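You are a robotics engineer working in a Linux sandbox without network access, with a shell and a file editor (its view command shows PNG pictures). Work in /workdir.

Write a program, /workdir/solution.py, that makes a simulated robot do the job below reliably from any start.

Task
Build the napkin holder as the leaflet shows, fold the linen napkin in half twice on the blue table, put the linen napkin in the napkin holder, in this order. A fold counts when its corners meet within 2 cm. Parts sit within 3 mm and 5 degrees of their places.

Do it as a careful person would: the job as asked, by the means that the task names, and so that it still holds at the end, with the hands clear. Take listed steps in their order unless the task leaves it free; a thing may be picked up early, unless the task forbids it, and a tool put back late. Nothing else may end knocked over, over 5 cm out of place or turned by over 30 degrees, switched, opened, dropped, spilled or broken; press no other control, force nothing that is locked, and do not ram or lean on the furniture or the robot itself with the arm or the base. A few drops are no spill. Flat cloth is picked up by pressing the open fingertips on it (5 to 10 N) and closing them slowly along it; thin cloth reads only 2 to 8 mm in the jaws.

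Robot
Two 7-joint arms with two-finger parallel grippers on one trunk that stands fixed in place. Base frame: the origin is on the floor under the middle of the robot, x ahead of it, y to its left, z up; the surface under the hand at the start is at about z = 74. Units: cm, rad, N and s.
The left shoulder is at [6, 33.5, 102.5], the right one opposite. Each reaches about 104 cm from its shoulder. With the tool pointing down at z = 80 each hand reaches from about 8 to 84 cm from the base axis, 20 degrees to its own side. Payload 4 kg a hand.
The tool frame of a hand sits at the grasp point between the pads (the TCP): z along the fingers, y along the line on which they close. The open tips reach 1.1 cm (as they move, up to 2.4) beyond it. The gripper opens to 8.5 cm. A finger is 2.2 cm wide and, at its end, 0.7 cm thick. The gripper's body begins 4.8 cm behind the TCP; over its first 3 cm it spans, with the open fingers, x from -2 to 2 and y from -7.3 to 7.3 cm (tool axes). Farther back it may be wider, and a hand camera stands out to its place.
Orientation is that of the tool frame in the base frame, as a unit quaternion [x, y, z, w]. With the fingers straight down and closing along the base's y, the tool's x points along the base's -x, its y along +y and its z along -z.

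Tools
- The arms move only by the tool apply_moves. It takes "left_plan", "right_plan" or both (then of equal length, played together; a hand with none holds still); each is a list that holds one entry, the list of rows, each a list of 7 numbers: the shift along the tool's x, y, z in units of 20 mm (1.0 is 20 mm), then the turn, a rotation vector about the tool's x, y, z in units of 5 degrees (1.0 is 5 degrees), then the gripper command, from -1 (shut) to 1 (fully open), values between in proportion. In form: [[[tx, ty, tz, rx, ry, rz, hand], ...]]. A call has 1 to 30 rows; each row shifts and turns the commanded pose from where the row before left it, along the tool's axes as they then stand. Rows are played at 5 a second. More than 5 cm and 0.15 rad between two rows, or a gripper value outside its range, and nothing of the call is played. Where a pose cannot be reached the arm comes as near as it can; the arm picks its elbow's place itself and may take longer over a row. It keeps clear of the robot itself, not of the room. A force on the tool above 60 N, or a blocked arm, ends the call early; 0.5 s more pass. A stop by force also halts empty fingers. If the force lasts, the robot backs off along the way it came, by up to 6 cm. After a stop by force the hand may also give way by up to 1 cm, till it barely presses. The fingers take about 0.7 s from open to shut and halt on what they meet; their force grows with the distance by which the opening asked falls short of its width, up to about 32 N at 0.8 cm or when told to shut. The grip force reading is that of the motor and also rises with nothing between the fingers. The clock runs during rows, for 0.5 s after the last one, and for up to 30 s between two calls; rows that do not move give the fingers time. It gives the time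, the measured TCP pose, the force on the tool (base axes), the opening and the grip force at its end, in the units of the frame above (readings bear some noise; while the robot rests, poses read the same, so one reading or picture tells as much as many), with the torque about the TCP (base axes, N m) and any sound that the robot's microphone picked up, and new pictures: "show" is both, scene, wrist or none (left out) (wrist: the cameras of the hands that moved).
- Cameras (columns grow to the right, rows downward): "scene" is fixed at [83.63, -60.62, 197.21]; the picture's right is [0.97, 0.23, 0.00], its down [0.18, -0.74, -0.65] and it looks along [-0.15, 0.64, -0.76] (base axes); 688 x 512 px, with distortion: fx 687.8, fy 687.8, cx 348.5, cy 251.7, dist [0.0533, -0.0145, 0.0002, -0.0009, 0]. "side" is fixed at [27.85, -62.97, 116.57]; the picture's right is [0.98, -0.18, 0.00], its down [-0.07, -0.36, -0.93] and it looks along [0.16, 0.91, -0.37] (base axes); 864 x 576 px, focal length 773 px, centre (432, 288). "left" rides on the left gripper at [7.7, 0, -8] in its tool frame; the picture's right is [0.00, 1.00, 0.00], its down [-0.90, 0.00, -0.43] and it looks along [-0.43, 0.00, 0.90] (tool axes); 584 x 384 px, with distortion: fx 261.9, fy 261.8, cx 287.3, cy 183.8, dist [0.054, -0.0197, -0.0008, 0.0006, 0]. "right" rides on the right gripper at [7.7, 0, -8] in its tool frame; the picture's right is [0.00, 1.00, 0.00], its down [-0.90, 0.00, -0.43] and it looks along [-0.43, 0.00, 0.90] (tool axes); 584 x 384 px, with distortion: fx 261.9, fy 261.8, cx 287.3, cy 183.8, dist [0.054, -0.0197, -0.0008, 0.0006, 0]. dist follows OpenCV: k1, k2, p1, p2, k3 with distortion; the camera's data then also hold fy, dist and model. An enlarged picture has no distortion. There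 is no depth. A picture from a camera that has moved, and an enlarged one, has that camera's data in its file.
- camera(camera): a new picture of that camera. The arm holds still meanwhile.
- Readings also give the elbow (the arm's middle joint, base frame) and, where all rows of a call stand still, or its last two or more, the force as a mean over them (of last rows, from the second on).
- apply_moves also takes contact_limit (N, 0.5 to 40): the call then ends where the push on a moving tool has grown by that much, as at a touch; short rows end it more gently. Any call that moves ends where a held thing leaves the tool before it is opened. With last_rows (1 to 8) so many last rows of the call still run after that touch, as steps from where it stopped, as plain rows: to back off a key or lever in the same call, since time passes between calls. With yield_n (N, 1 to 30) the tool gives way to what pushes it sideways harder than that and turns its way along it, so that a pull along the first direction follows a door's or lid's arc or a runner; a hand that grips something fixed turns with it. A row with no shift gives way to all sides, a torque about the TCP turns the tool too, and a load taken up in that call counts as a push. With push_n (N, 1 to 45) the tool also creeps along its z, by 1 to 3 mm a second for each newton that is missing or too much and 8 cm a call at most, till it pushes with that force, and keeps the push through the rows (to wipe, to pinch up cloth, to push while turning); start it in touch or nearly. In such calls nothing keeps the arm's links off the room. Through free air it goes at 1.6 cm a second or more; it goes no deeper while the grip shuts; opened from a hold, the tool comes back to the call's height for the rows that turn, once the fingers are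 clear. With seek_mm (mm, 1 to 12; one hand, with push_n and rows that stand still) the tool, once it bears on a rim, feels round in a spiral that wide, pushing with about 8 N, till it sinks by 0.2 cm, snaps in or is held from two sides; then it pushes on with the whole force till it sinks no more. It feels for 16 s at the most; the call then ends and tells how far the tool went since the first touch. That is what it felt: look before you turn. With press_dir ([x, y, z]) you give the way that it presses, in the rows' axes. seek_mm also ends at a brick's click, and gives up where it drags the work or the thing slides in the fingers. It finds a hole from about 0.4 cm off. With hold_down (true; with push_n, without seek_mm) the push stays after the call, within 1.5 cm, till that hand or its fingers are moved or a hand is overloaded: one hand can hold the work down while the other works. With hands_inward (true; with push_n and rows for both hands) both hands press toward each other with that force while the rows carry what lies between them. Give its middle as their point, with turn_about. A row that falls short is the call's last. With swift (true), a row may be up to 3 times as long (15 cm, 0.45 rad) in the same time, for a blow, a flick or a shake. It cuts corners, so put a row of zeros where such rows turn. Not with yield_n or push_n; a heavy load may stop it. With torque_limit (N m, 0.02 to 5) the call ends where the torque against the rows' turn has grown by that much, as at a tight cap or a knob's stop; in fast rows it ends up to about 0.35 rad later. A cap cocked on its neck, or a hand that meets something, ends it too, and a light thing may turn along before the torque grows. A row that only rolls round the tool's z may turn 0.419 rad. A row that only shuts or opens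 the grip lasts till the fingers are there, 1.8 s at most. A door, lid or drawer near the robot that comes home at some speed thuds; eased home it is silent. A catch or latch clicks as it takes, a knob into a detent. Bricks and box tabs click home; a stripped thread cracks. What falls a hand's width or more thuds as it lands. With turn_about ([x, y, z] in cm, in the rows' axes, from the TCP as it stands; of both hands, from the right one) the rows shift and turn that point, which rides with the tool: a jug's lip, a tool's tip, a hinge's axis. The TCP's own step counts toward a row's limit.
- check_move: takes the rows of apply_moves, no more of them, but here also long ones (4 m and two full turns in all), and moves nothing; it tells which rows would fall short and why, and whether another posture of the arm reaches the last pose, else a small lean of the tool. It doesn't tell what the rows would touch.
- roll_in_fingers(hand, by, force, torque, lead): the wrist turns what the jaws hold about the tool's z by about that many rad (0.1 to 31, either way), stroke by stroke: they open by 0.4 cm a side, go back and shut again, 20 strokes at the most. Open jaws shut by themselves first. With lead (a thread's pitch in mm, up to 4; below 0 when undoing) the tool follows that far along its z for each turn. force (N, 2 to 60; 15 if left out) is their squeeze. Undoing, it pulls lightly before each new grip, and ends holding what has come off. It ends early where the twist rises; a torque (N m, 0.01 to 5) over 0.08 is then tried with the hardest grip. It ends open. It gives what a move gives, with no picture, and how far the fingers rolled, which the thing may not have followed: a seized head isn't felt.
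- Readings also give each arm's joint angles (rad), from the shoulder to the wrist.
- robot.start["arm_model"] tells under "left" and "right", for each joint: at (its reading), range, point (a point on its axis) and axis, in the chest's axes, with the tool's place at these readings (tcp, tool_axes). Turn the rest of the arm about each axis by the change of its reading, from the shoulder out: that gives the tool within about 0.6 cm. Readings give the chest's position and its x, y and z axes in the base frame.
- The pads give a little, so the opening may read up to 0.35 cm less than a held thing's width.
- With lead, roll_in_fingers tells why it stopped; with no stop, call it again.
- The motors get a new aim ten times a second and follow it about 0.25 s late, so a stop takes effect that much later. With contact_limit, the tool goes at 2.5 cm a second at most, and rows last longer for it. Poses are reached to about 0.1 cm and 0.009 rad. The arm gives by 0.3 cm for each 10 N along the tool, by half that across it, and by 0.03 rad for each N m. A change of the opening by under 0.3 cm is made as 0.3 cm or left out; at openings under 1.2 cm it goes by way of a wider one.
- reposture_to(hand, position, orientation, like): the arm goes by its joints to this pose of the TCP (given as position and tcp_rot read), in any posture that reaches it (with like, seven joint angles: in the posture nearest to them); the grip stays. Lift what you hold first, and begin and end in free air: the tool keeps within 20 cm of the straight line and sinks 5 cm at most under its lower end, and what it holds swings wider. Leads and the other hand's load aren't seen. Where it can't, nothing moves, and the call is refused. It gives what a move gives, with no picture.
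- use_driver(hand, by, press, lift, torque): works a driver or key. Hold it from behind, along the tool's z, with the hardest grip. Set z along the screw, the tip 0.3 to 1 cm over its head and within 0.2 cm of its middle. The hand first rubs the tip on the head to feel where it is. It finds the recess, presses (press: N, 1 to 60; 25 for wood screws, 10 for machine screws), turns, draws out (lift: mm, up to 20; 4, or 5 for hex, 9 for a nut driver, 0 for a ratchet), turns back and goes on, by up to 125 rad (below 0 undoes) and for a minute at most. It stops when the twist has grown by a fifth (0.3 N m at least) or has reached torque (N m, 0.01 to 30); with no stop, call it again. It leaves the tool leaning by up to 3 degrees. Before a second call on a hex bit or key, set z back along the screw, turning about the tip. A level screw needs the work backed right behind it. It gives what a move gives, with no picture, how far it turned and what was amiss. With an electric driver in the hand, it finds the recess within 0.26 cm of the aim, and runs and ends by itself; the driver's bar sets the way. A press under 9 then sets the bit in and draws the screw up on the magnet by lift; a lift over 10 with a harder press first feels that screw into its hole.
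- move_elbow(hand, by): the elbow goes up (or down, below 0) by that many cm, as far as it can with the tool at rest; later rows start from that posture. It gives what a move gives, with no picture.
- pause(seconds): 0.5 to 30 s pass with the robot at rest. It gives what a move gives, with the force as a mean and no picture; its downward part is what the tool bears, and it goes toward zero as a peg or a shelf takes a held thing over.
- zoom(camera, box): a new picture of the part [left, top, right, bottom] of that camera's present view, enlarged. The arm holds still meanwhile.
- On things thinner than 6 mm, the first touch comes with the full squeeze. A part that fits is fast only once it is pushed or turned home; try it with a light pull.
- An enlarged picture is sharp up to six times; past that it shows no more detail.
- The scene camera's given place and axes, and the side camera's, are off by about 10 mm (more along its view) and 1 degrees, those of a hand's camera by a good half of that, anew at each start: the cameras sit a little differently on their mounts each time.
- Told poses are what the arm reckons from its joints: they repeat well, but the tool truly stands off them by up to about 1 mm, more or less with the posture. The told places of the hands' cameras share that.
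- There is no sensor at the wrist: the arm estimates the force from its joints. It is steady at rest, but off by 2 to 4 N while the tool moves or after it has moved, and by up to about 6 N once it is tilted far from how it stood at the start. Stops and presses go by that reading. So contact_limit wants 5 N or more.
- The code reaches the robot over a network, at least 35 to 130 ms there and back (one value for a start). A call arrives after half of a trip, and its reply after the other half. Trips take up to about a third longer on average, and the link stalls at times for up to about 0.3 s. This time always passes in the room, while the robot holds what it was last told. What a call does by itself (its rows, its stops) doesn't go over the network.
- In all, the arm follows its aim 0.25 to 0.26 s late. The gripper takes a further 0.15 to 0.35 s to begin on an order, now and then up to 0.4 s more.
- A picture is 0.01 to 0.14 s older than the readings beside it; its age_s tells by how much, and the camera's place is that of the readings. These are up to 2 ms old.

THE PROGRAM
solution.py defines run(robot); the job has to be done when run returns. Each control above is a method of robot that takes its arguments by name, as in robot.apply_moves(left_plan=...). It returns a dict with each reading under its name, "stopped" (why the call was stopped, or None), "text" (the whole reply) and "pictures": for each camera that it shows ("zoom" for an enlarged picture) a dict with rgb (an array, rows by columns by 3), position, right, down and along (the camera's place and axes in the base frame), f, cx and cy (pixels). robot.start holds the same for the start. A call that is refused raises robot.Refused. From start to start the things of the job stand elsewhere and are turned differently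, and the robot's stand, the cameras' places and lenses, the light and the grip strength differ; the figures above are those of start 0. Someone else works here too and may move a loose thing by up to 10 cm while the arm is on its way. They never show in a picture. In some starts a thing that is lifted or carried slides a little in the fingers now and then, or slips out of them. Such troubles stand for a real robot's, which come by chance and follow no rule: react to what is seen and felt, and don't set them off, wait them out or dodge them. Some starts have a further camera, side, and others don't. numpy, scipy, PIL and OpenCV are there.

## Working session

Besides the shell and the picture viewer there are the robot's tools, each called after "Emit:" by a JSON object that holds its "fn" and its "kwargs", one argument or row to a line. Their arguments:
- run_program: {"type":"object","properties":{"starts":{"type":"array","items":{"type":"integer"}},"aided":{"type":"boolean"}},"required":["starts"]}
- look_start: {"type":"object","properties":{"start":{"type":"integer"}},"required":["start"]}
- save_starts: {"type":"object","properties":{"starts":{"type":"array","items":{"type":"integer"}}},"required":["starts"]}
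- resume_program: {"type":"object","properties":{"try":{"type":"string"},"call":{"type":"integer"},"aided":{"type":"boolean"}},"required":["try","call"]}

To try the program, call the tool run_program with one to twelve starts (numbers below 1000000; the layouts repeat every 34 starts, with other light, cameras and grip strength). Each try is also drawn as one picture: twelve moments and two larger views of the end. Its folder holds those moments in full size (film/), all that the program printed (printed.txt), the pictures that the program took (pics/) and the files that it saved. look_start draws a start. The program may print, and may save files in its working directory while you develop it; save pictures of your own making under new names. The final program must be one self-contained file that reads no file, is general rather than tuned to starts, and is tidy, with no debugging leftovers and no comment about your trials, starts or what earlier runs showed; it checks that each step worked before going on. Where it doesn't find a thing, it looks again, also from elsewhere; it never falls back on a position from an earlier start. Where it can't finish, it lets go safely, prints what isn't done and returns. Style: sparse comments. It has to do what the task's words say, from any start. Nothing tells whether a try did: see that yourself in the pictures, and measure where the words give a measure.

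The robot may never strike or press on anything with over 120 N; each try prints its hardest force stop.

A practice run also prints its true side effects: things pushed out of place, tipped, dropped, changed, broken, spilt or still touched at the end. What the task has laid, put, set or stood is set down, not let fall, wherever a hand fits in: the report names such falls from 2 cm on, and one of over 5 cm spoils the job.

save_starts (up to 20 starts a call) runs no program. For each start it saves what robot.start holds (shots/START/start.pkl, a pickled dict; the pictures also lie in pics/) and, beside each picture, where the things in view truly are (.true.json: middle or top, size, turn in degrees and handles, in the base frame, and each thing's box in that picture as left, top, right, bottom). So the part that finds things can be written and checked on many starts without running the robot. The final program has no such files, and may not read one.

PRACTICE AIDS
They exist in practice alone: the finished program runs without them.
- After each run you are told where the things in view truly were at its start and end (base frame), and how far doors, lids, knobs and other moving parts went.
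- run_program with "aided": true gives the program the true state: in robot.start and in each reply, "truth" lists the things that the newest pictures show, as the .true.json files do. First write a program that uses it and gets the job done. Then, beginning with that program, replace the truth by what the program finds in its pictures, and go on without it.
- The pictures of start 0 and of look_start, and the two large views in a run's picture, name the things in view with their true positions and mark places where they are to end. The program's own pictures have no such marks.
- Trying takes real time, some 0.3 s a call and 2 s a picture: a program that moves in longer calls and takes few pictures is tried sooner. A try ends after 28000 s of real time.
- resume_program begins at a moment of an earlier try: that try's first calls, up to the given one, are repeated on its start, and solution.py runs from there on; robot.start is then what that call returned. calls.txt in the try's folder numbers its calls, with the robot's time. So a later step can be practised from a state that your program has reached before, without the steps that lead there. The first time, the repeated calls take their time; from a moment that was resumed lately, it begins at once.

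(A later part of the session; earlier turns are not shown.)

Emit:
{"fn": "run_program", "kwargs": {
  "starts": [0,3,15,16,19,20,25,61,23,28,8,9],
  "aided": true
}}

```text
start 0: the program ran to its end; ended at 796 s after 374 calls; force stops 0; side effects: none; picture: runs/047_start0/film.png
truly, at the start (base frame, cm): napkin holder middle [56.6, 6.3, 74.9], turned -6.0 degrees; corner post middle [38.2, 51.1, 76.4], turned 84.0 degrees; corner post middle [47.1, 35.6, 76.4], turned -125.0 degrees; corner post middle [53.5, 60.1, 76.4], turned 125.0 degrees; corner post middle [42.2, 47.5, 76.4], turned -111.0 degrees; side slat middle [56.8, 28.4, 75.8], turned -163.0 degrees; side slat middle [47.7, 41.4, 75.8], turned 179.0 degrees; side slat middle [65.4, 47.4, 75.8], turned -89.0 degrees; linen napkin middle [57.0, 71.2, 76.2], its own corners [[57.9, 68.5, 74.6], [64.5, 63.5, 74.9], [65.4, 71.6, 77.6], [42.3, 77.5, 74.2]], 24% lying open; blue table top [68.5, 49.0, 74.0], turned 180.0 degrees; napkin holder top [56.6, 6.3, 75.8], turned -6.0 degrees
truly, at the end (base frame, cm): napkin holder middle [56.2, 6.6, 74.9], turned -7.0 degrees; corner post middle [42.6, -4.0, 77.0], turned 83.0 degrees; corner post middle [69.9, 17.1, 77.0], turned -97.0 degrees; corner post middle [66.8, -7.1, 77.0], turned 83.0 degrees; corner post middle [45.6, 20.2, 77.0], turned -97.0 degrees; side slat middle [68.3, 5.0, 76.7], turned -97.0 degrees; side slat middle [57.7, 18.6, 76.7], turned 173.0 degrees; side slat middle [44.1, 8.1, 76.7], turned -97.0 degrees; linen napkin middle [51.9, 33.7, 75.2], its own corners [[51.7, 43.0, 74.1], [47.8, 41.7, 74.2], [47.2, 43.8, 74.2], [40.6, 36.5, 74.2]], 20% lying open; blue table top [68.5, 49.0, 74.0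], turned 180.0 degrees; napkin holder top [56.2, 6.6, 75.8], turned -7.0 degrees; leaflet middle [82.6, 46.7, 87.3], turned -85.0 degrees

start 3: the program ran to its end; ended at 630 s after 354 calls; force stops 0; side effects: none; picture: runs/047_start3/film.png
truly, at the start (base frame, cm): napkin holder middle [55.9, 12.4, 74.9], turned -78.0 degrees; corner post middle [65.3, 41.4, 76.4], turned -143.0 degrees; corner post middle [40.8, 61.2, 76.4], turned -53.0 degrees; corner post middle [59.9, 45.1, 76.4], turned -68.0 degrees; corner post middle [59.7, 34.3, 76.4], turned 40.0 degrees; side slat middle [48.3, 47.6, 75.8], turned -93.0 degrees; side slat middle [44.8, 43.6, 75.8], turned -91.0 degrees; side slat middle [53.5, 43.0, 75.8], turned -80.0 degrees; linen napkin middle [52.5, 81.9, 76.2], its own corners [[54.8, 78.7, 74.2], [61.4, 77.3, 74.4], [58.7, 82.7, 79.0], [38.1, 86.2, 74.3]], 23% lying open; blue table top [68.5, 49.0, 74.0], turned 180.0 degrees; napkin holder top [55.9, 12.4, 75.8], turned -78.0 degrees
truly, at the end (base frame, cm): napkin holder middle [56.5, 6.4, 74.9], turned -89.0 degrees; corner post middle [68.5, 18.8, 77.0], turned -180.0 degrees; corner post middle [44.1, 18.3, 77.0], turned -89.0 degrees; corner post middle [44.5, -6.1, 77.0], turned -89.0 degrees; corner post middle [69.0, -5.6, 77.0], turned 1.0 degrees; side slat middle [56.8, -5.8, 76.7], turned -179.0 degrees; side slat middle [56.3, 18.6, 76.7], turned -179.0 degrees; side slat middle [68.7, 6.6, 76.7], turned -89.0 degrees; linen napkin middle [66.8, 44.2, 75.0], its own corners [[68.2, 27.5, 75.7], [69.5, 28.9, 74.8], [61.0, 47.3, 75.0], [62.5, 46.9, 76.4]], 28% lying open; blue table top [68.5, 49.0, 74.0], turned 180.0 degrees; napkin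 holder top [56.5, 6.4, 75.8], turned -89.0 degrees; leaflet middle [87.7, 33.8, 87.3], turned -81.0 degrees
truly, parts that move: radio volume knob turns from 0 (shut) to 270 (open) degrees: 0 at the start, 0 to 0 on the way, 0 at the end
Starting over: F1

start 15: the program ran to its end; ended at 622 s after 317 calls; force stops 0; side effects: none; picture: runs/047_start15/film.png
truly, at the start (base frame, cm): napkin holder middle [53.1, 14.8, 74.9], turned 139.0 degrees; corner post middle [39.2, 50.8, 76.4], turned -148.0 degrees; corner post middle [42.5, 45.4, 76.4], turned 177.0 degrees; corner post middle [41.2, 55.5, 76.4], turned -107.0 degrees; corner post middle [54.4, 60.3, 76.4], turned 107.0 degrees; side slat middle [54.8, 46.3, 75.8], turned 57.0 degrees; side slat middle [46.3, 65.1, 75.8], turned 177.0 degrees; side slat middle [65.7, 48.8, 75.8], turned 76.0 degrees; linen napkin middle [54.7, 76.0, 76.0], its own corners [[56.5, 72.1, 74.1], [63.3, 69.0, 74.9], [61.3, 79.0, 76.3], [41.0, 79.4, 74.1]], 22% lying open; blue table top [68.5, 49.0, 74.0], turned 180.0 degrees; napkin holder top [53.1, 14.8, 75.8], turned 139.0 degrees
truly, at the end (base frame, cm): napkin holder middle [49.0, 7.5, 74.9], turned 172.0 degrees; corner post middle [38.6, 21.3, 77.0], turned -98.0 degrees; corner post middle [35.2, -2.9, 77.0], turned 172.0 degrees; corner post middle [62.8, 18.0, 77.0], turned -98.0 degrees; corner post middle [59.4, -6.2, 77.0], turned 172.0 degrees; side slat middle [36.9, 9.2, 76.7], turned 82.0 degrees; side slat middle [47.3, -4.5, 76.7], turned 172.0 degrees; side slat middle [61.1, 5.9, 76.7], turned 82.0 degrees; linen napkin middle [50.8, 43.3, 74.8], its own corners [[43.1, 52.0, 74.3], [45.3, 52.0, 74.5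], [44.3, 52.7, 74.1], [42.6, 51.6, 74.1]], 21% lying open; blue table top [68.5, 49.0, 74.0], turned 180.0 degrees; napkin holder top [49.0, 7.5, 75.8], turned 172.0 degrees

start 16: the program ran to its end; ended at 702 s after 367 calls; force stops 0; side effects: none; picture: runs/047_start16/film.png
truly, at the start (base frame, cm): napkin holder middle [49.5, 8.9, 74.9], turned 158.0 degrees; corner post middle [54.8, 35.9, 76.4], turned -135.0 degrees; corner post middle [39.3, 55.0, 76.4], turned -9.0 degrees; corner post middle [59.2, 30.1, 76.4], turned 111.0 degrees; corner post middle [56.0, 42.9, 76.4], turned -124.0 degrees; side slat middle [51.5, 54.1, 75.8], turned -133.0 degrees; side slat middle [36.5, 39.3, 75.8], turned -111.0 degrees; side slat middle [61.5, 47.0, 75.8], turned -89.0 degrees; linen napkin middle [50.5, 72.8, 75.8], its own corners [[52.6, 70.7, 75.1], [58.5, 66.8, 74.6], [49.1, 65.2, 74.1], [37.3, 81.3, 74.2]], 27% lying open; blue table top [63.5, 49.0, 74.0], turned 180.0 degrees; napkin holder top [49.5, 8.9, 75.8], turned 158.0 degrees; leaflet middle [80.0, 52.1, 87.3], turned -91.0 degrees
truly, at the end (base frame, cm): napkin holder middle [48.1, 4.5, 74.9], turned 175.0 degrees; corner post middle [34.9, -6.6, 77.0], turned -95.0 degrees; corner post middle [36.9, 17.7, 77.0], turned -5.0 degrees; corner post middle [59.2, -8.6, 77.0], turned 85.0 degrees; corner post middle [61.3, 15.7, 77.0], turned -95.0 degrees; side slat middle [60.2, 3.6, 76.7], turned -95.0 degrees; side slat middle [35.9, 5.5, 76.7], turned -95.0 degrees; side slat middle [47.1, -7.6, 76.7], turned -5.0 degrees; linen napkin middle [47.6, 36.7, 74.6], its own corners [[38.2, 43.1, 74.1], [40.2, 45.2, 74.1], [42.0, 46.0, 74.1], [39.9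, 44.3, 74.1]], 21% lying open; blue table top [63.5, 49.0, 74.0], turned 180.0 degrees; napkin holder top [48.1, 4.5, 75.8], turned 175.0 degrees; leaflet middle [80.0, 52.1, 87.3], turned -91.0 degrees
Starting over: the napkin was not carried as planned

start 19: the program ran to its end; ended at 802 s after 392 calls; force stops 0; side effects: none; picture: runs/047_start19/film.png
truly, at the start (base frame, cm): napkin holder middle [48.1, 11.2, 74.9], turned 50.0 degrees; corner post middle [44.4, 42.9, 76.4], turned -178.0 degrees; corner post middle [45.0, 38.8, 76.4], turned -88.0 degrees; corner post middle [62.6, 34.1, 76.4], turned -52.0 degrees; corner post middle [42.7, 61.8, 76.4], turned 17.0 degrees; side slat middle [49.7, 49.3, 75.8], turned -95.0 degrees; side slat middle [56.0, 46.7, 75.8], turned -92.0 degrees; side slat middle [65.3, 56.1, 75.8], turned 81.0 degrees; linen napkin middle [48.8, 78.3, 76.2], its own corners [[50.7, 74.8, 74.1], [56.7, 71.4, 74.2], [57.5, 78.8, 77.4], [34.8, 83.5, 74.1]], 21% lying open; blue table top [63.5, 49.0, 74.0], turned 180.0 degrees; napkin holder top [48.1, 11.2, 75.8], turned 50.0 degrees
truly, at the end (base frame, cm): napkin holder middle [44.5, 4.0, 74.9], turned 83.0 degrees; corner post middle [34.0, 17.7, 77.0], turned 172.0 degrees; corner post middle [30.8, -6.4, 77.0], turned -97.0 degrees; corner post middle [58.2, 14.6, 77.0], turned -7.0 degrees; corner post middle [55.0, -9.7, 77.0], turned 83.0 degrees; side slat middle [42.9, -8.0, 76.7], turned -7.0 degrees; side slat middle [46.1, 16.1, 76.7], turned -7.0 degrees; side slat middle [32.4, 5.7, 76.7], turned 82.0 degrees; linen napkin middle [47.0, 35.2, 75.3], its own corners [[49.1, 46.2, 74.2], [35.4, 40.8, 74.1], [41.6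, 44.7, 74.2], [45.1, 45.2, 74.1]], 22% lying open; blue table top [63.5, 49.0, 74.0], turned 180.0 degrees; napkin holder top [44.5, 4.0, 75.8], turned 83.0 degrees; leaflet middle [82.4, 39.3, 87.3], turned -87.0 degrees

start 20: the program ran to its end; ended at 818 s after 409 calls; force stops 0; side effects: none; picture: runs/047_start20/film.png
truly, at the start (base frame, cm): napkin holder middle [55.3, 9.0, 74.9], turned -80.0 degrees; corner post middle [39.3, 31.2, 76.4], turned 121.0 degrees; corner post middle [41.5, 37.0, 76.4], turned 162.0 degrees; corner post middle [44.7, 42.6, 76.4], turned -137.0 degrees; corner post middle [38.1, 51.0, 76.4], turned -76.0 degrees; side slat middle [69.9, 40.4, 75.8], turned -92.0 degrees; side slat middle [55.8, 43.8, 75.8], turned 66.0 degrees; side slat middle [63.2, 38.9, 75.8], turned -92.0 degrees; linen napkin middle [55.9, 71.8, 75.9], its own corners [[58.5, 69.6, 74.3], [65.6, 66.3, 74.6], [62.7, 72.4, 78.8], [41.2, 76.6, 74.4]], 24% lying open; blue table top [68.5, 44.0, 74.0], turned -180.0 degrees; napkin holder top [55.3, 9.0, 75.8], turned -80.0 degrees
truly, at the end (base frame, cm): napkin holder middle [55.7, 2.9, 74.9], turned -89.0 degrees; corner post middle [43.2, 14.8, 77.0], turned 91.0 degrees; corner post middle [67.6, 15.3, 77.0], turned -179.0 degrees; corner post middle [68.2, -9.0, 77.0], turned -179.0 degrees; corner post middle [43.8, -9.6, 77.0], turned -89.0 degrees; side slat middle [55.4, 15.1, 76.7], turned -179.0 degrees; side slat middle [56.0, -9.3, 76.7], turned 1.0 degrees; side slat middle [67.9, 3.2, 76.7], turned -88.0 degrees; linen napkin middle [51.8, 30.6, 75.2], its own corners [[47.7, 39.5, 74.3], [51.7, 40.8, 74.2], [48.4, 40.4, 74.1], [51.4, 40.5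, 74.2]], 17% lying open; blue table top [68.5, 44.0, 74.0], turned -180.0 degrees; napkin holder top [55.7, 2.9, 75.8], turned -89.0 degrees; leaflet middle [88.9, 32.7, 87.3], turned -81.0 degrees

start 25: the program ran to its end; ended at 790 s after 387 calls; force stops 0; side effects: none; picture: runs/047_start25/film.png
truly, at the start (base frame, cm): napkin holder middle [52.5, 7.8, 74.9], turned 92.0 degrees; corner post middle [69.0, 63.0, 76.4], turned 11.0 degrees; corner post middle [49.6, 50.2, 76.4], turned 30.0 degrees; corner post middle [49.1, 63.2, 76.4], turned -106.0 degrees; corner post middle [54.6, 54.0, 76.4], turned 4.0 degrees; side slat middle [47.1, 30.9, 75.8], turned 177.0 degrees; side slat middle [62.5, 39.7, 75.8], turned -92.0 degrees; side slat middle [69.3, 43.3, 75.8], turned 100.0 degrees; linen napkin middle [59.2, 75.6, 76.3], its own corners [[60.0, 72.8, 74.1], [66.2, 68.7, 74.1], [68.3, 74.2, 77.5], [45.7, 83.7, 74.1]], 23% lying open; blue table top [68.5, 49.0, 74.0], turned 180.0 degrees; napkin holder top [52.5, 7.8, 75.8], turned 92.0 degrees
truly, at the end (base frame, cm): napkin holder middle [52.4, 6.7, 74.9], turned 92.0 degrees; corner post middle [65.0, -5.0, 77.0], turned 2.0 degrees; corner post middle [40.6, -5.9, 77.0], turned 2.0 degrees; corner post middle [39.8, 18.5, 77.0], turned -88.0 degrees; corner post middle [64.1, 19.3, 77.0], turned 2.0 degrees; side slat middle [51.9, 18.9, 76.7], turned -178.0 degrees; side slat middle [40.2, 6.3, 76.7], turned -88.0 degrees; side slat middle [52.8, -5.5, 76.7], turned -178.0 degrees; linen napkin middle [51.7, 34.8, 74.6], its own corners [[42.1, 41.6, 74.1], [50.0, 43.9, 74.5], [44.1, 42.8, 74.2], [43.4, 41.7, 74.2]], 22% lying open; blue table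 top [68.5, 49.0, 74.0], turned 180.0 degrees; napkin holder top [52.4, 6.7, 75.8], turned 92.0 degrees; leaflet middle [85.4, 42.6, 87.3], turned -92.0 degrees

start 61: the program ran to its end; ended at 297 s after 177 calls; force stops 0; side effects: none; picture: runs/047_start61/film.png
truly, at the start (base frame, cm): napkin holder middle [43.9, 13.1, 74.9], turned -117.0 degrees; corner post middle [30.8, 56.5, 76.4], turned -78.0 degrees; corner post middle [30.5, 36.5, 76.4], turned -36.0 degrees; corner post middle [33.4, 64.0, 76.4], turned 119.0 degrees; corner post middle [39.1, 60.0, 76.4], turned -13.0 degrees; side slat middle [43.2, 53.6, 75.8], turned -86.0 degrees; side slat middle [48.9, 56.4, 75.8], turned -100.0 degrees; side slat middle [57.6, 60.2, 75.8], turned -79.0 degrees; linen napkin middle [40.7, 84.2, 75.8], its own corners [[42.9, 82.4, 74.0], [49.6, 78.5, 74.6], [47.5, 84.4, 77.3], [26.2, 91.2, 74.4]], 25% lying open; blue table top [58.5, 54.0, 74.0], turned 180.0 degrees; napkin holder top [43.9, 13.1, 75.8], turned -117.0 degrees; leaflet middle [77.4, 44.5, 87.3], turned -87.0 degrees
truly, at the end (base frame, cm): napkin holder middle [43.6, 13.1, 74.9], turned -118.0 degrees; corner post middle [60.1, 18.1, 77.0], turned -117.0 degrees; corner post middle [27.1, 8.1, 77.0], turned -28.0 degrees; corner post middle [34.3, 53.1, 75.0], turned -41.0 degrees; corner post middle [38.6, 29.7, 77.0], turned -29.0 degrees; side slat middle [49.4, 23.8, 76.7], turned -28.0 degrees; side slat middle [54.4, 7.3, 76.7], turned -118.0 degrees; side slat middle [37.8, 2.4, 76.7], turned -28.0 degrees; linen napkin middle [40.7, 84.2, 75.8], its own corners [[42.9, 82.4, 74.0], [49.6, 78.5, 74.6], [47.5, 84.4, 77.3], [26.2, 91.2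, 74.4]], 25% lying open; blue table top [58.5, 54.0, 74.0], turned 180.0 degrees; napkin holder top [43.6, 13.1, 75.8], turned -118.0 degrees; leaflet middle [77.4, 44.5, 87.3], turned -87.0 degrees

start 23: the program ran to its end; ended at 492 s after 262 calls; force stops 0; side effects: none; picture: runs/047_start23/film.png
truly, at the start (base frame, cm): napkin holder middle [53.8, 10.8, 74.9], turned -34.0 degrees; corner post middle [38.1, 36.0, 76.4], turned -7.0 degrees; corner post middle [61.2, 34.9, 76.4], turned 123.0 degrees; corner post middle [49.4, 40.4, 76.4], turned -125.0 degrees; corner post middle [51.2, 60.5, 76.4], turned -147.0 degrees; side slat middle [41.6, 46.9, 75.8], turned 89.0 degrees; side slat middle [65.8, 53.0, 75.8], turned -104.0 degrees; side slat middle [54.8, 46.3, 75.8], turned -85.0 degrees; linen napkin middle [57.5, 76.1, 75.9], its own corners [[58.5, 72.6, 74.2], [64.7, 69.2, 74.6], [63.8, 76.8, 78.3], [43.6, 84.8, 74.1]], 25% lying open; blue table top [68.5, 49.0, 74.0], turned 180.0 degrees; napkin holder top [53.8, 10.8, 75.8], turned -34.0 degrees
truly, at the end (base frame, cm): napkin holder middle [51.1, 4.6, 74.9], turned -7.0 degrees; corner post middle [64.7, 15.3, 77.0], turned -7.0 degrees; corner post middle [37.6, -6.1, 77.0], turned 173.0 degrees; corner post middle [61.8, -8.9, 77.0], turned -97.0 degrees; corner post middle [40.4, 18.2, 77.0], turned -97.0 degrees; side slat middle [39.0, 6.0, 76.7], turned 83.0 degrees; side slat middle [63.2, 3.2, 76.7], turned -97.0 degrees; side slat middle [52.5, 16.7, 76.7], turned -7.0 degrees; linen napkin middle [45.1, 35.5, 74.6], its own corners [[31.6, 39.4, 73.7], [38.3, 23.6, 74.3], [37.2, 25.2, 74.1], [35.8, 30.5, 75.1]], 33% lying open;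 blue table top [68.5, 49.0, 74.0], turned 180.0 degrees; napkin holder top [51.1, 4.6, 75.8], turned -7.0 degrees
truly, parts that move: radio volume knob turns from 0 (shut) to 270 (open) degrees: 0 at the start, 0 to 0 on the way, 0 at the end

start 28: the program ran to its end; ended at 680 s after 347 calls; force stops 0; side effects: none; picture: runs/047_start28/film.png
truly, at the start (base frame, cm): napkin holder middle [52.6, 3.4, 74.9], turned 85.0 degrees; corner post middle [61.9, 59.2, 76.4], turned 17.0 degrees; corner post middle [41.6, 27.3, 76.4], turned 25.0 degrees; corner post middle [59.5, 23.3, 76.4], turned -21.0 degrees; corner post middle [46.3, 29.7, 76.4], turned 143.0 degrees; side slat middle [45.2, 43.3, 75.8], turned -78.0 degrees; side slat middle [60.7, 38.1, 75.8], turned -123.0 degrees; side slat middle [37.7, 57.2, 75.8], turned 80.0 degrees; linen napkin middle [54.7, 71.0, 76.0], its own corners [[56.5, 67.1, 74.1], [63.3, 64.0, 74.9], [61.3, 74.0, 76.3], [41.0, 74.4, 74.1]], 22% lying open; blue table top [68.5, 44.0, 74.0], turned 180.0 degrees; napkin holder top [52.6, 3.4, 75.8], turned 85.0 degrees
truly, at the end (base frame, cm): napkin holder middle [52.5, 2.2, 74.9], turned 86.0 degrees; corner post middle [63.9, -10.7, 77.0], turned -4.0 degrees; corner post middle [39.5, -9.1, 77.0], turned -4.0 degrees; corner post middle [65.4, 13.7, 77.0], turned -4.0 degrees; corner post middle [41.1, 15.2, 77.0], turned 176.0 degrees; side slat middle [51.7, -9.9, 76.7], turned -4.0 degrees; side slat middle [53.2, 14.4, 76.7], turned 176.0 degrees; side slat middle [40.3, 3.0, 76.7], turned 86.0 degrees; linen napkin middle [52.0, 44.0, 76.0], its own corners [[51.8, 52.2, 74.1], [54.5, 47.0, 74.1], [56.3, 48.5, 74.0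], [55.7, 48.5, 74.2]], 15% lying open; blue table top [68.5, 44.0, 74.0], turned 180.0 degrees; napkin holder top [52.5, 2.2, 75.8], turned 86.0 degrees; leaflet middle [85.2, 26.6, 87.3], turned -85.0 degrees
truly, parts that move: radio volume knob turns from 0 (shut) to 270 (open) degrees: 0 at the start, 0 to 0 on the way, 0 at the end
Starting over: the napkin was not carried as planned
Starting over: the napkin was not carried as planned

start 8: the program ran to its end; ended at 252 s after 165 calls; force stops 0; side effects: none; picture: runs/047_start8/film.png
truly, at the start (base frame, cm): napkin holder middle [45.4, 16.2, 74.9], turned -85.0 degrees; corner post middle [46.0, 58.2, 76.4], turned -2.0 degrees; corner post middle [39.3, 68.2, 76.4], turned -81.0 degrees; corner post middle [66.4, 44.1, 76.4], turned 26.0 degrees; corner post middle [50.2, 41.3, 76.4], turned 151.0 degrees; side slat middle [38.1, 52.2, 75.8], turned -81.0 degrees; side slat middle [56.2, 46.8, 75.8], turned -81.0 degrees; side slat middle [61.6, 48.2, 75.8], turned -94.0 degrees; linen napkin middle [46.9, 74.8, 76.0], its own corners [[49.3, 72.6, 74.3], [56.0, 71.7, 74.9], [52.5, 61.8, 74.1], [31.3, 79.6, 74.2]], 31% lying open; blue table top [63.5, 49.0, 74.0], turned 180.0 degrees; napkin holder top [45.4, 16.2, 75.8], turned -85.0 degrees
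truly, at the end (base frame, cm): napkin holder middle [45.4, 16.2, 74.9], turned -85.0 degrees; corner post middle [32.2, 27.4, 77.0], turned 5.0 degrees; corner post middle [39.3, 68.2, 76.4], turned -81.0 degrees; corner post middle [34.2, 3.0, 77.0], turned 5.0 degrees; corner post middle [58.5, 5.1, 77.0], turned -175.0 degrees; side slat middle [57.5, 17.3, 76.7], turned -85.0 degrees; side slat middle [44.3, 28.4, 76.7], turned 5.0 degrees; side slat middle [46.4, 4.0, 76.7], turned -175.0 degrees; linen napkin middle [46.9, 74.8, 76.0], its own corners [[49.3, 72.6, 74.3], [56.0, 71.7, 74.9], [52.5, 61.8, 74.1], [31.3, 79.6, 74.2]], 31% lying open; blue table top [63.5, 49.0, 74.0], turned 180.0 degrees; napkin holder top [45.4, 16.2, 75.8], turned -85.0 degrees; leaflet middle [82.5, 48.7, 87.3], turned -85.0 degrees

start 9: the program ran to its end; ended at 273 s after 181 calls; force stops 0; side effects: none; picture: runs/047_start9/film.png
truly, at the start (base frame, cm): napkin holder middle [51.3, 14.3, 74.9], turned -86.0 degrees; corner post middle [53.4, 65.8, 76.4], turned -126.0 degrees; corner post middle [61.0, 38.8, 76.4], turned -100.0 degrees; corner post middle [55.8, 39.5, 76.4], turned -35.0 degrees; corner post middle [41.5, 55.5, 76.4], turned 61.0 degrees; side slat middle [55.1, 53.9, 75.8], turned -2.0 degrees; side slat middle [59.9, 34.0, 75.8], turned 179.0 degrees; side slat middle [58.8, 46.2, 75.8], turned -16.0 degrees; linen napkin middle [53.6, 87.6, 76.1], its own corners [[55.6, 84.3, 74.1], [63.0, 84.3, 74.7], [58.3, 90.6, 78.7], [38.9, 92.5, 74.1]], 25% lying open; blue table top [68.5, 54.0, 74.0], turned 180.0 degrees; napkin holder top [51.3, 14.3, 75.8], turned -86.0 degrees
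truly, at the end (base frame, cm): napkin holder middle [51.3, 14.3, 74.9], turned -86.0 degrees; corner post middle [64.4, 3.1, 77.0], turned -86.0 degrees; corner post middle [47.8, 15.2, 78.2], turned -91.0 degrees; corner post middle [38.2, 25.6, 77.0], turned 4.0 degrees; corner post middle [40.0, 1.2, 77.0], turned 95.0 degrees; side slat middle [50.4, 26.5, 76.7], turned 4.0 degrees; side slat middle [52.2, 2.1, 76.7], turned -176.0 degrees; side slat middle [63.5, 15.2, 76.7], turned -86.0 degrees; linen napkin middle [53.6, 87.6, 76.1], its own corners [[55.6, 84.3, 74.1], [63.0, 84.3, 74.7], [58.3, 90.6, 78.7], [38.9, 92.5, 74.1]], 25% lying open; blue table top [68.5, 54.0, 74.0], turned 180.0 degrees; napkin holder top [51.3, 14.3, 75.8], turned -86.0 degrees
```

```bash
cd /workdir; wc -l src/*.py exp.py; ls runs | tail -15; grep -h TRIAL runs/047_*/log.txt | sort
```

```text
  199 src/base.py
  319 src/build.py
  116 src/cloth.py
   85 src/dbg.py
  417 src/fold.py
  224 src/parts.py
  106 src/vision.py
   91 exp.py
 1557 total
046_start3
046_start33
046_start61
047_start0
047_start15
047_start16
047_start19
047_start20
047_start23
047_start25
047_start28
047_start3
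047_start61
047_start8
047_start9
TRIAL w4.6 fNone F14 i1.5 | top -0.2 1.1 excess 0.0 -0.2 | wl [0.84] wr 0.28 | rest top -0.6 -0.3 excess 0.0 -0.2 v48
TRIAL w4.6 fNone F14 i1.5 | top 1.6 1.1 excess 0.2 -0.3 | wl [0.2] wr 0.72 | rest top 0.4 -0.1 excess 0.0 -0.3 v46
TRIAL w4.6 fNone F14 i1.5 | top 1.7 0.3 excess 0.1 -0.1 | wl [0.8] wr 0.24 | rest top -0.5 -0.0 excess -0.1 -0.2 v64
TRIAL w4.6 fNone F14 i1.5 | top 1.7 1.3 excess 0.0 -0.1 | wl [0.72] wr 0.23 | rest top -0.2 -0.1 excess -0.1 -0.2 v49
TRIAL w4.6 fNone F14 i1.5 | top 1.9 1.1 excess 0.5 0.3 | wl [2.31, 0.21] wr 1.4 | rest top 1.1 -0.2 excess 0.3 0.3 v48
TRIAL w4.6 fNone F14 i1.5 | top 2.0 1.5 excess 0.5 0.4 | wl [0.67] wr 0.63 | rest top -0.3 -0.1 excess 0.4 0.5 v53
TRIAL w6.2 fNone F18 i1.5 | top 0.9 2.1 excess 0.4 0.2 | wl [0.28] wr 0.32 | rest top 0.7 0.3 excess 0.3 0.2 v46
TRIAL w6.2 fNone F18 i1.5 | top 2.7 1.9 excess -0.0 -0.1 | wl [0.84] wr 0.23 | rest top 0.1 -0.1 excess -0.0 -0.0 v47
TRIAL w6.2 fNone F18 i1.5 | top 2.8 2.6 excess 0.4 0.6 | wl [0.84] wr 0.28 | rest top 0.5 0.6 excess 0.4 0.5 v46
TRIAL w6.2 fNone F18 i1.5 | top 3.1 2.4 excess 0.1 0.1 | wl [0.57] wr 0.27 | rest top 0.0 0.1 excess 0.1 0.1 v51
TRIAL w6.2 fNone F18 i1.5 | top 3.1 2.6 excess 0.0 0.5 | wl [0.91, 0.4] wr 0.83 | rest top -0.4 1.7 excess -0.1 0.4 v62
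TRIAL w6.2 fNone F18 i1.5 | top 3.8 2.4 excess 1.4 0.3 | wl [0.32] wr 0.32 | rest top 0.5 1.1 excess 1.2 0.1 v44
TRIAL w6.2 fNone F8 i1.5 | top 2.3 3.0 excess 0.4 0.1 | wl [1.18, 0.3] wr 0.27 | rest top -0.2 0.3 excess 0.4 0.0 v45
TRIAL w6.2 fNone F8 i1.5 | top 2.6 1.4 excess -0.1 0.2 | wl [0.83] wr 0.48 | rest top -0.3 0.8 excess -0.2 0.1 v60
TRIAL w6.2 fNone F8 i1.5 | top 2.7 2.0 excess 0.3 0.1 | wl [0.71] wr 0.27 | rest top -0.3 -0.7 excess 0.3 -0.0 v49
TRIAL w6.2 fNone F8 i1.5 | top 2.8 2.0 excess 0.2 -0.1 | wl [0.76] wr 0.44 | rest top 0.5 -0.4 excess 0.2 -0.1 v56
TRIAL w6.2 fNone F8 i1.5 | top 2.8 2.4 excess -0.1 0.2 | wl [0.63] wr 0.84 | rest top -0.5 -0.2 excess -0.2 -0.1 v58
TRIAL w6.2 fNone F8 i1.5 | top 2.8 3.0 excess 0.3 0.6 | wl [0.32] wr 0.28 | rest top 2.4 1.4 excess 0.4 0.6 v44
TRIAL w7.2 fNone F12 i0.7 | top 1.1 3.1 excess 0.0 0.0 | wl [0.28] wr 0.36 | rest top 0.4 1.3 excess 0.0 0.0 v50
TRIAL w7.2 fNone F12 i0.7 | top 2.3 2.5 excess 0.0 0.0 | wl [0.24] wr 0.28 | rest top -0.1 0.2 excess 0.0 -0.1 v48
TRIAL w7.2 fNone F12 i0.7 | top 3.4 2.3 excess 0.2 0.0 | wl [0.35] wr 0.61 | rest top 0.5 0.9 excess 0.1 0.0 v66
TRIAL w7.2 fNone F12 i0.7 | top 3.5 2.3 excess -0.2 0.0 | wl [0.3] wr 0.23 | rest top 0.7 -0.1 excess -0.3 0.1 v51
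TRIAL w7.2 fNone F12 i0.7 | top 3.6 2.5 excess 0.1 -0.2 | wl [0.32] wr 0.27 | rest top 0.2 -0.4 excess 0.0 -0.2 v55
TRIAL w7.2 fNone F12 i0.7 | top 3.7 3.7 excess 0.7 1.5 | wl [1.05, 1.01, 0.94, 0.32] wr 0.38 | rest top 3.3 1.8 excess 0.8 1.2 v50
TRIAL w8.5 f5 F8 i1.5 | top 3.4 5.3 excess 0.1 0.3 | wl [0.44] wr 0.48 | rest top 0.0 2.5 excess -0.3 0.2 v54
TRIAL w8.5 f5 F8 i1.5 | top 5.8 4.7 excess 1.0 -0.0 | wl [0.8] wr 0.36 | rest top 2.9 1.8 excess 1.1 0.0 v45
TRIAL w8.5 f5 F8 i1.5 | top 5.8 5.7 excess 0.0 0.5 | wl [0.36] wr 0.84 | rest top 2.4 3.0 excess -0.1 0.5 v52
TRIAL w8.5 f5 F8 i1.5 | top 5.9 4.8 excess 0.7 -0.2 | wl [0.73] wr 1.01 | rest top 3.0 2.3 excess 0.5 -0.4 v54
TRIAL w8.5 f5 F8 i1.5 | top 5.9 5.4 excess 0.4 0.4 | wl [0.8] wr 0.83 | rest top 2.7 3.7 excess -0.2 0.3 v56
TRIAL w8.5 f5 F8 i1.5 | top 6.0 5.9 excess 0.1 0.0 | wl [0.8] wr 0.68 | rest top 2.9 3.2 excess 0.0 -0.1 v55
TRIAL w8.5 fNone F18 i1.5 | top 4.0 3.9 excess 0.2 0.7 | wl [0.6] wr 0.64 | rest top 0.5 1.0 excess 0.0 0.7 v54
TRIAL w8.5 fNone F18 i1.5 | top 4.2 3.8 excess 0.1 -0.1 | wl [0.53] wr 0.61 | rest top 0.7 1.0 excess 0.1 -0.3 v47
TRIAL w8.5 fNone F18 i1.5 | top 4.4 2.9 excess 0.8 0.5 | wl [0.4] wr 0.72 | rest top 2.2 -0.0 excess 0.7 0.5 v58
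TRIAL w8.5 fNone F18 i1.5 | top 4.5 4.8 excess 0.0 0.4 | wl [1.2, 0.8] wr 0.48 | rest top 1.4 1.5 excess -0.2 0.2 v56
TRIAL w8.5 fNone F18 i1.5 | top 4.6 3.8 excess 1.2 0.5 | wl [1.15, 1.19, 1.23, 0.59] wr 0.77 | rest top 0.8 0.8 excess 0.2 0.2 v56
TRIAL w8.5 fNone F18 i1.5 | top 4.6 4.0 excess 0.7 0.5 | wl [0.99, 0.3] wr 0.23 | rest top 1.1 1.0 excess 0.6 0.5 v43
TRIAL w8.5 fNone F8 i1.5 | top 1.1 2.6 excess 0.0 -0.4 | wl [0.32] wr 0.28 | rest top -1.7 -0.4 excess -0.1 -0.4 v52
TRIAL w8.5 fNone F8 i1.5 | top 2.0 3.7 excess 0.2 0.1 | wl [0.76] wr 0.28 | rest top 0.1 1.5 excess 0.1 0.1 v52
TRIAL w8.5 fNone F8 i1.5 | top 3.3 4.1 excess 0.1 0.7 | wl [0.4] wr 0.71 | rest top -0.2 1.2 excess -0.2 0.6 v57
TRIAL w8.5 fNone F8 i1.5 | top 3.6 4.0 excess 0.1 1.0 | wl [0.72] wr 1.04 | rest top 0.6 2.6 excess -0.1 0.8 v68
TRIAL w8.5 fNone F8 i1.5 | top 3.7 3.7 excess -0.1 0.5 | wl [0.36] wr 0.32 | rest top 1.0 1.1 excess -0.2 0.7 v50
TRIAL w8.5 fNone F8 i1.5 | top 4.6 3.9 excess 0.4 -0.0 | wl [0.27] wr 0.23 | rest top 1.4 1.1 excess 0.2 -0.1 v53
```

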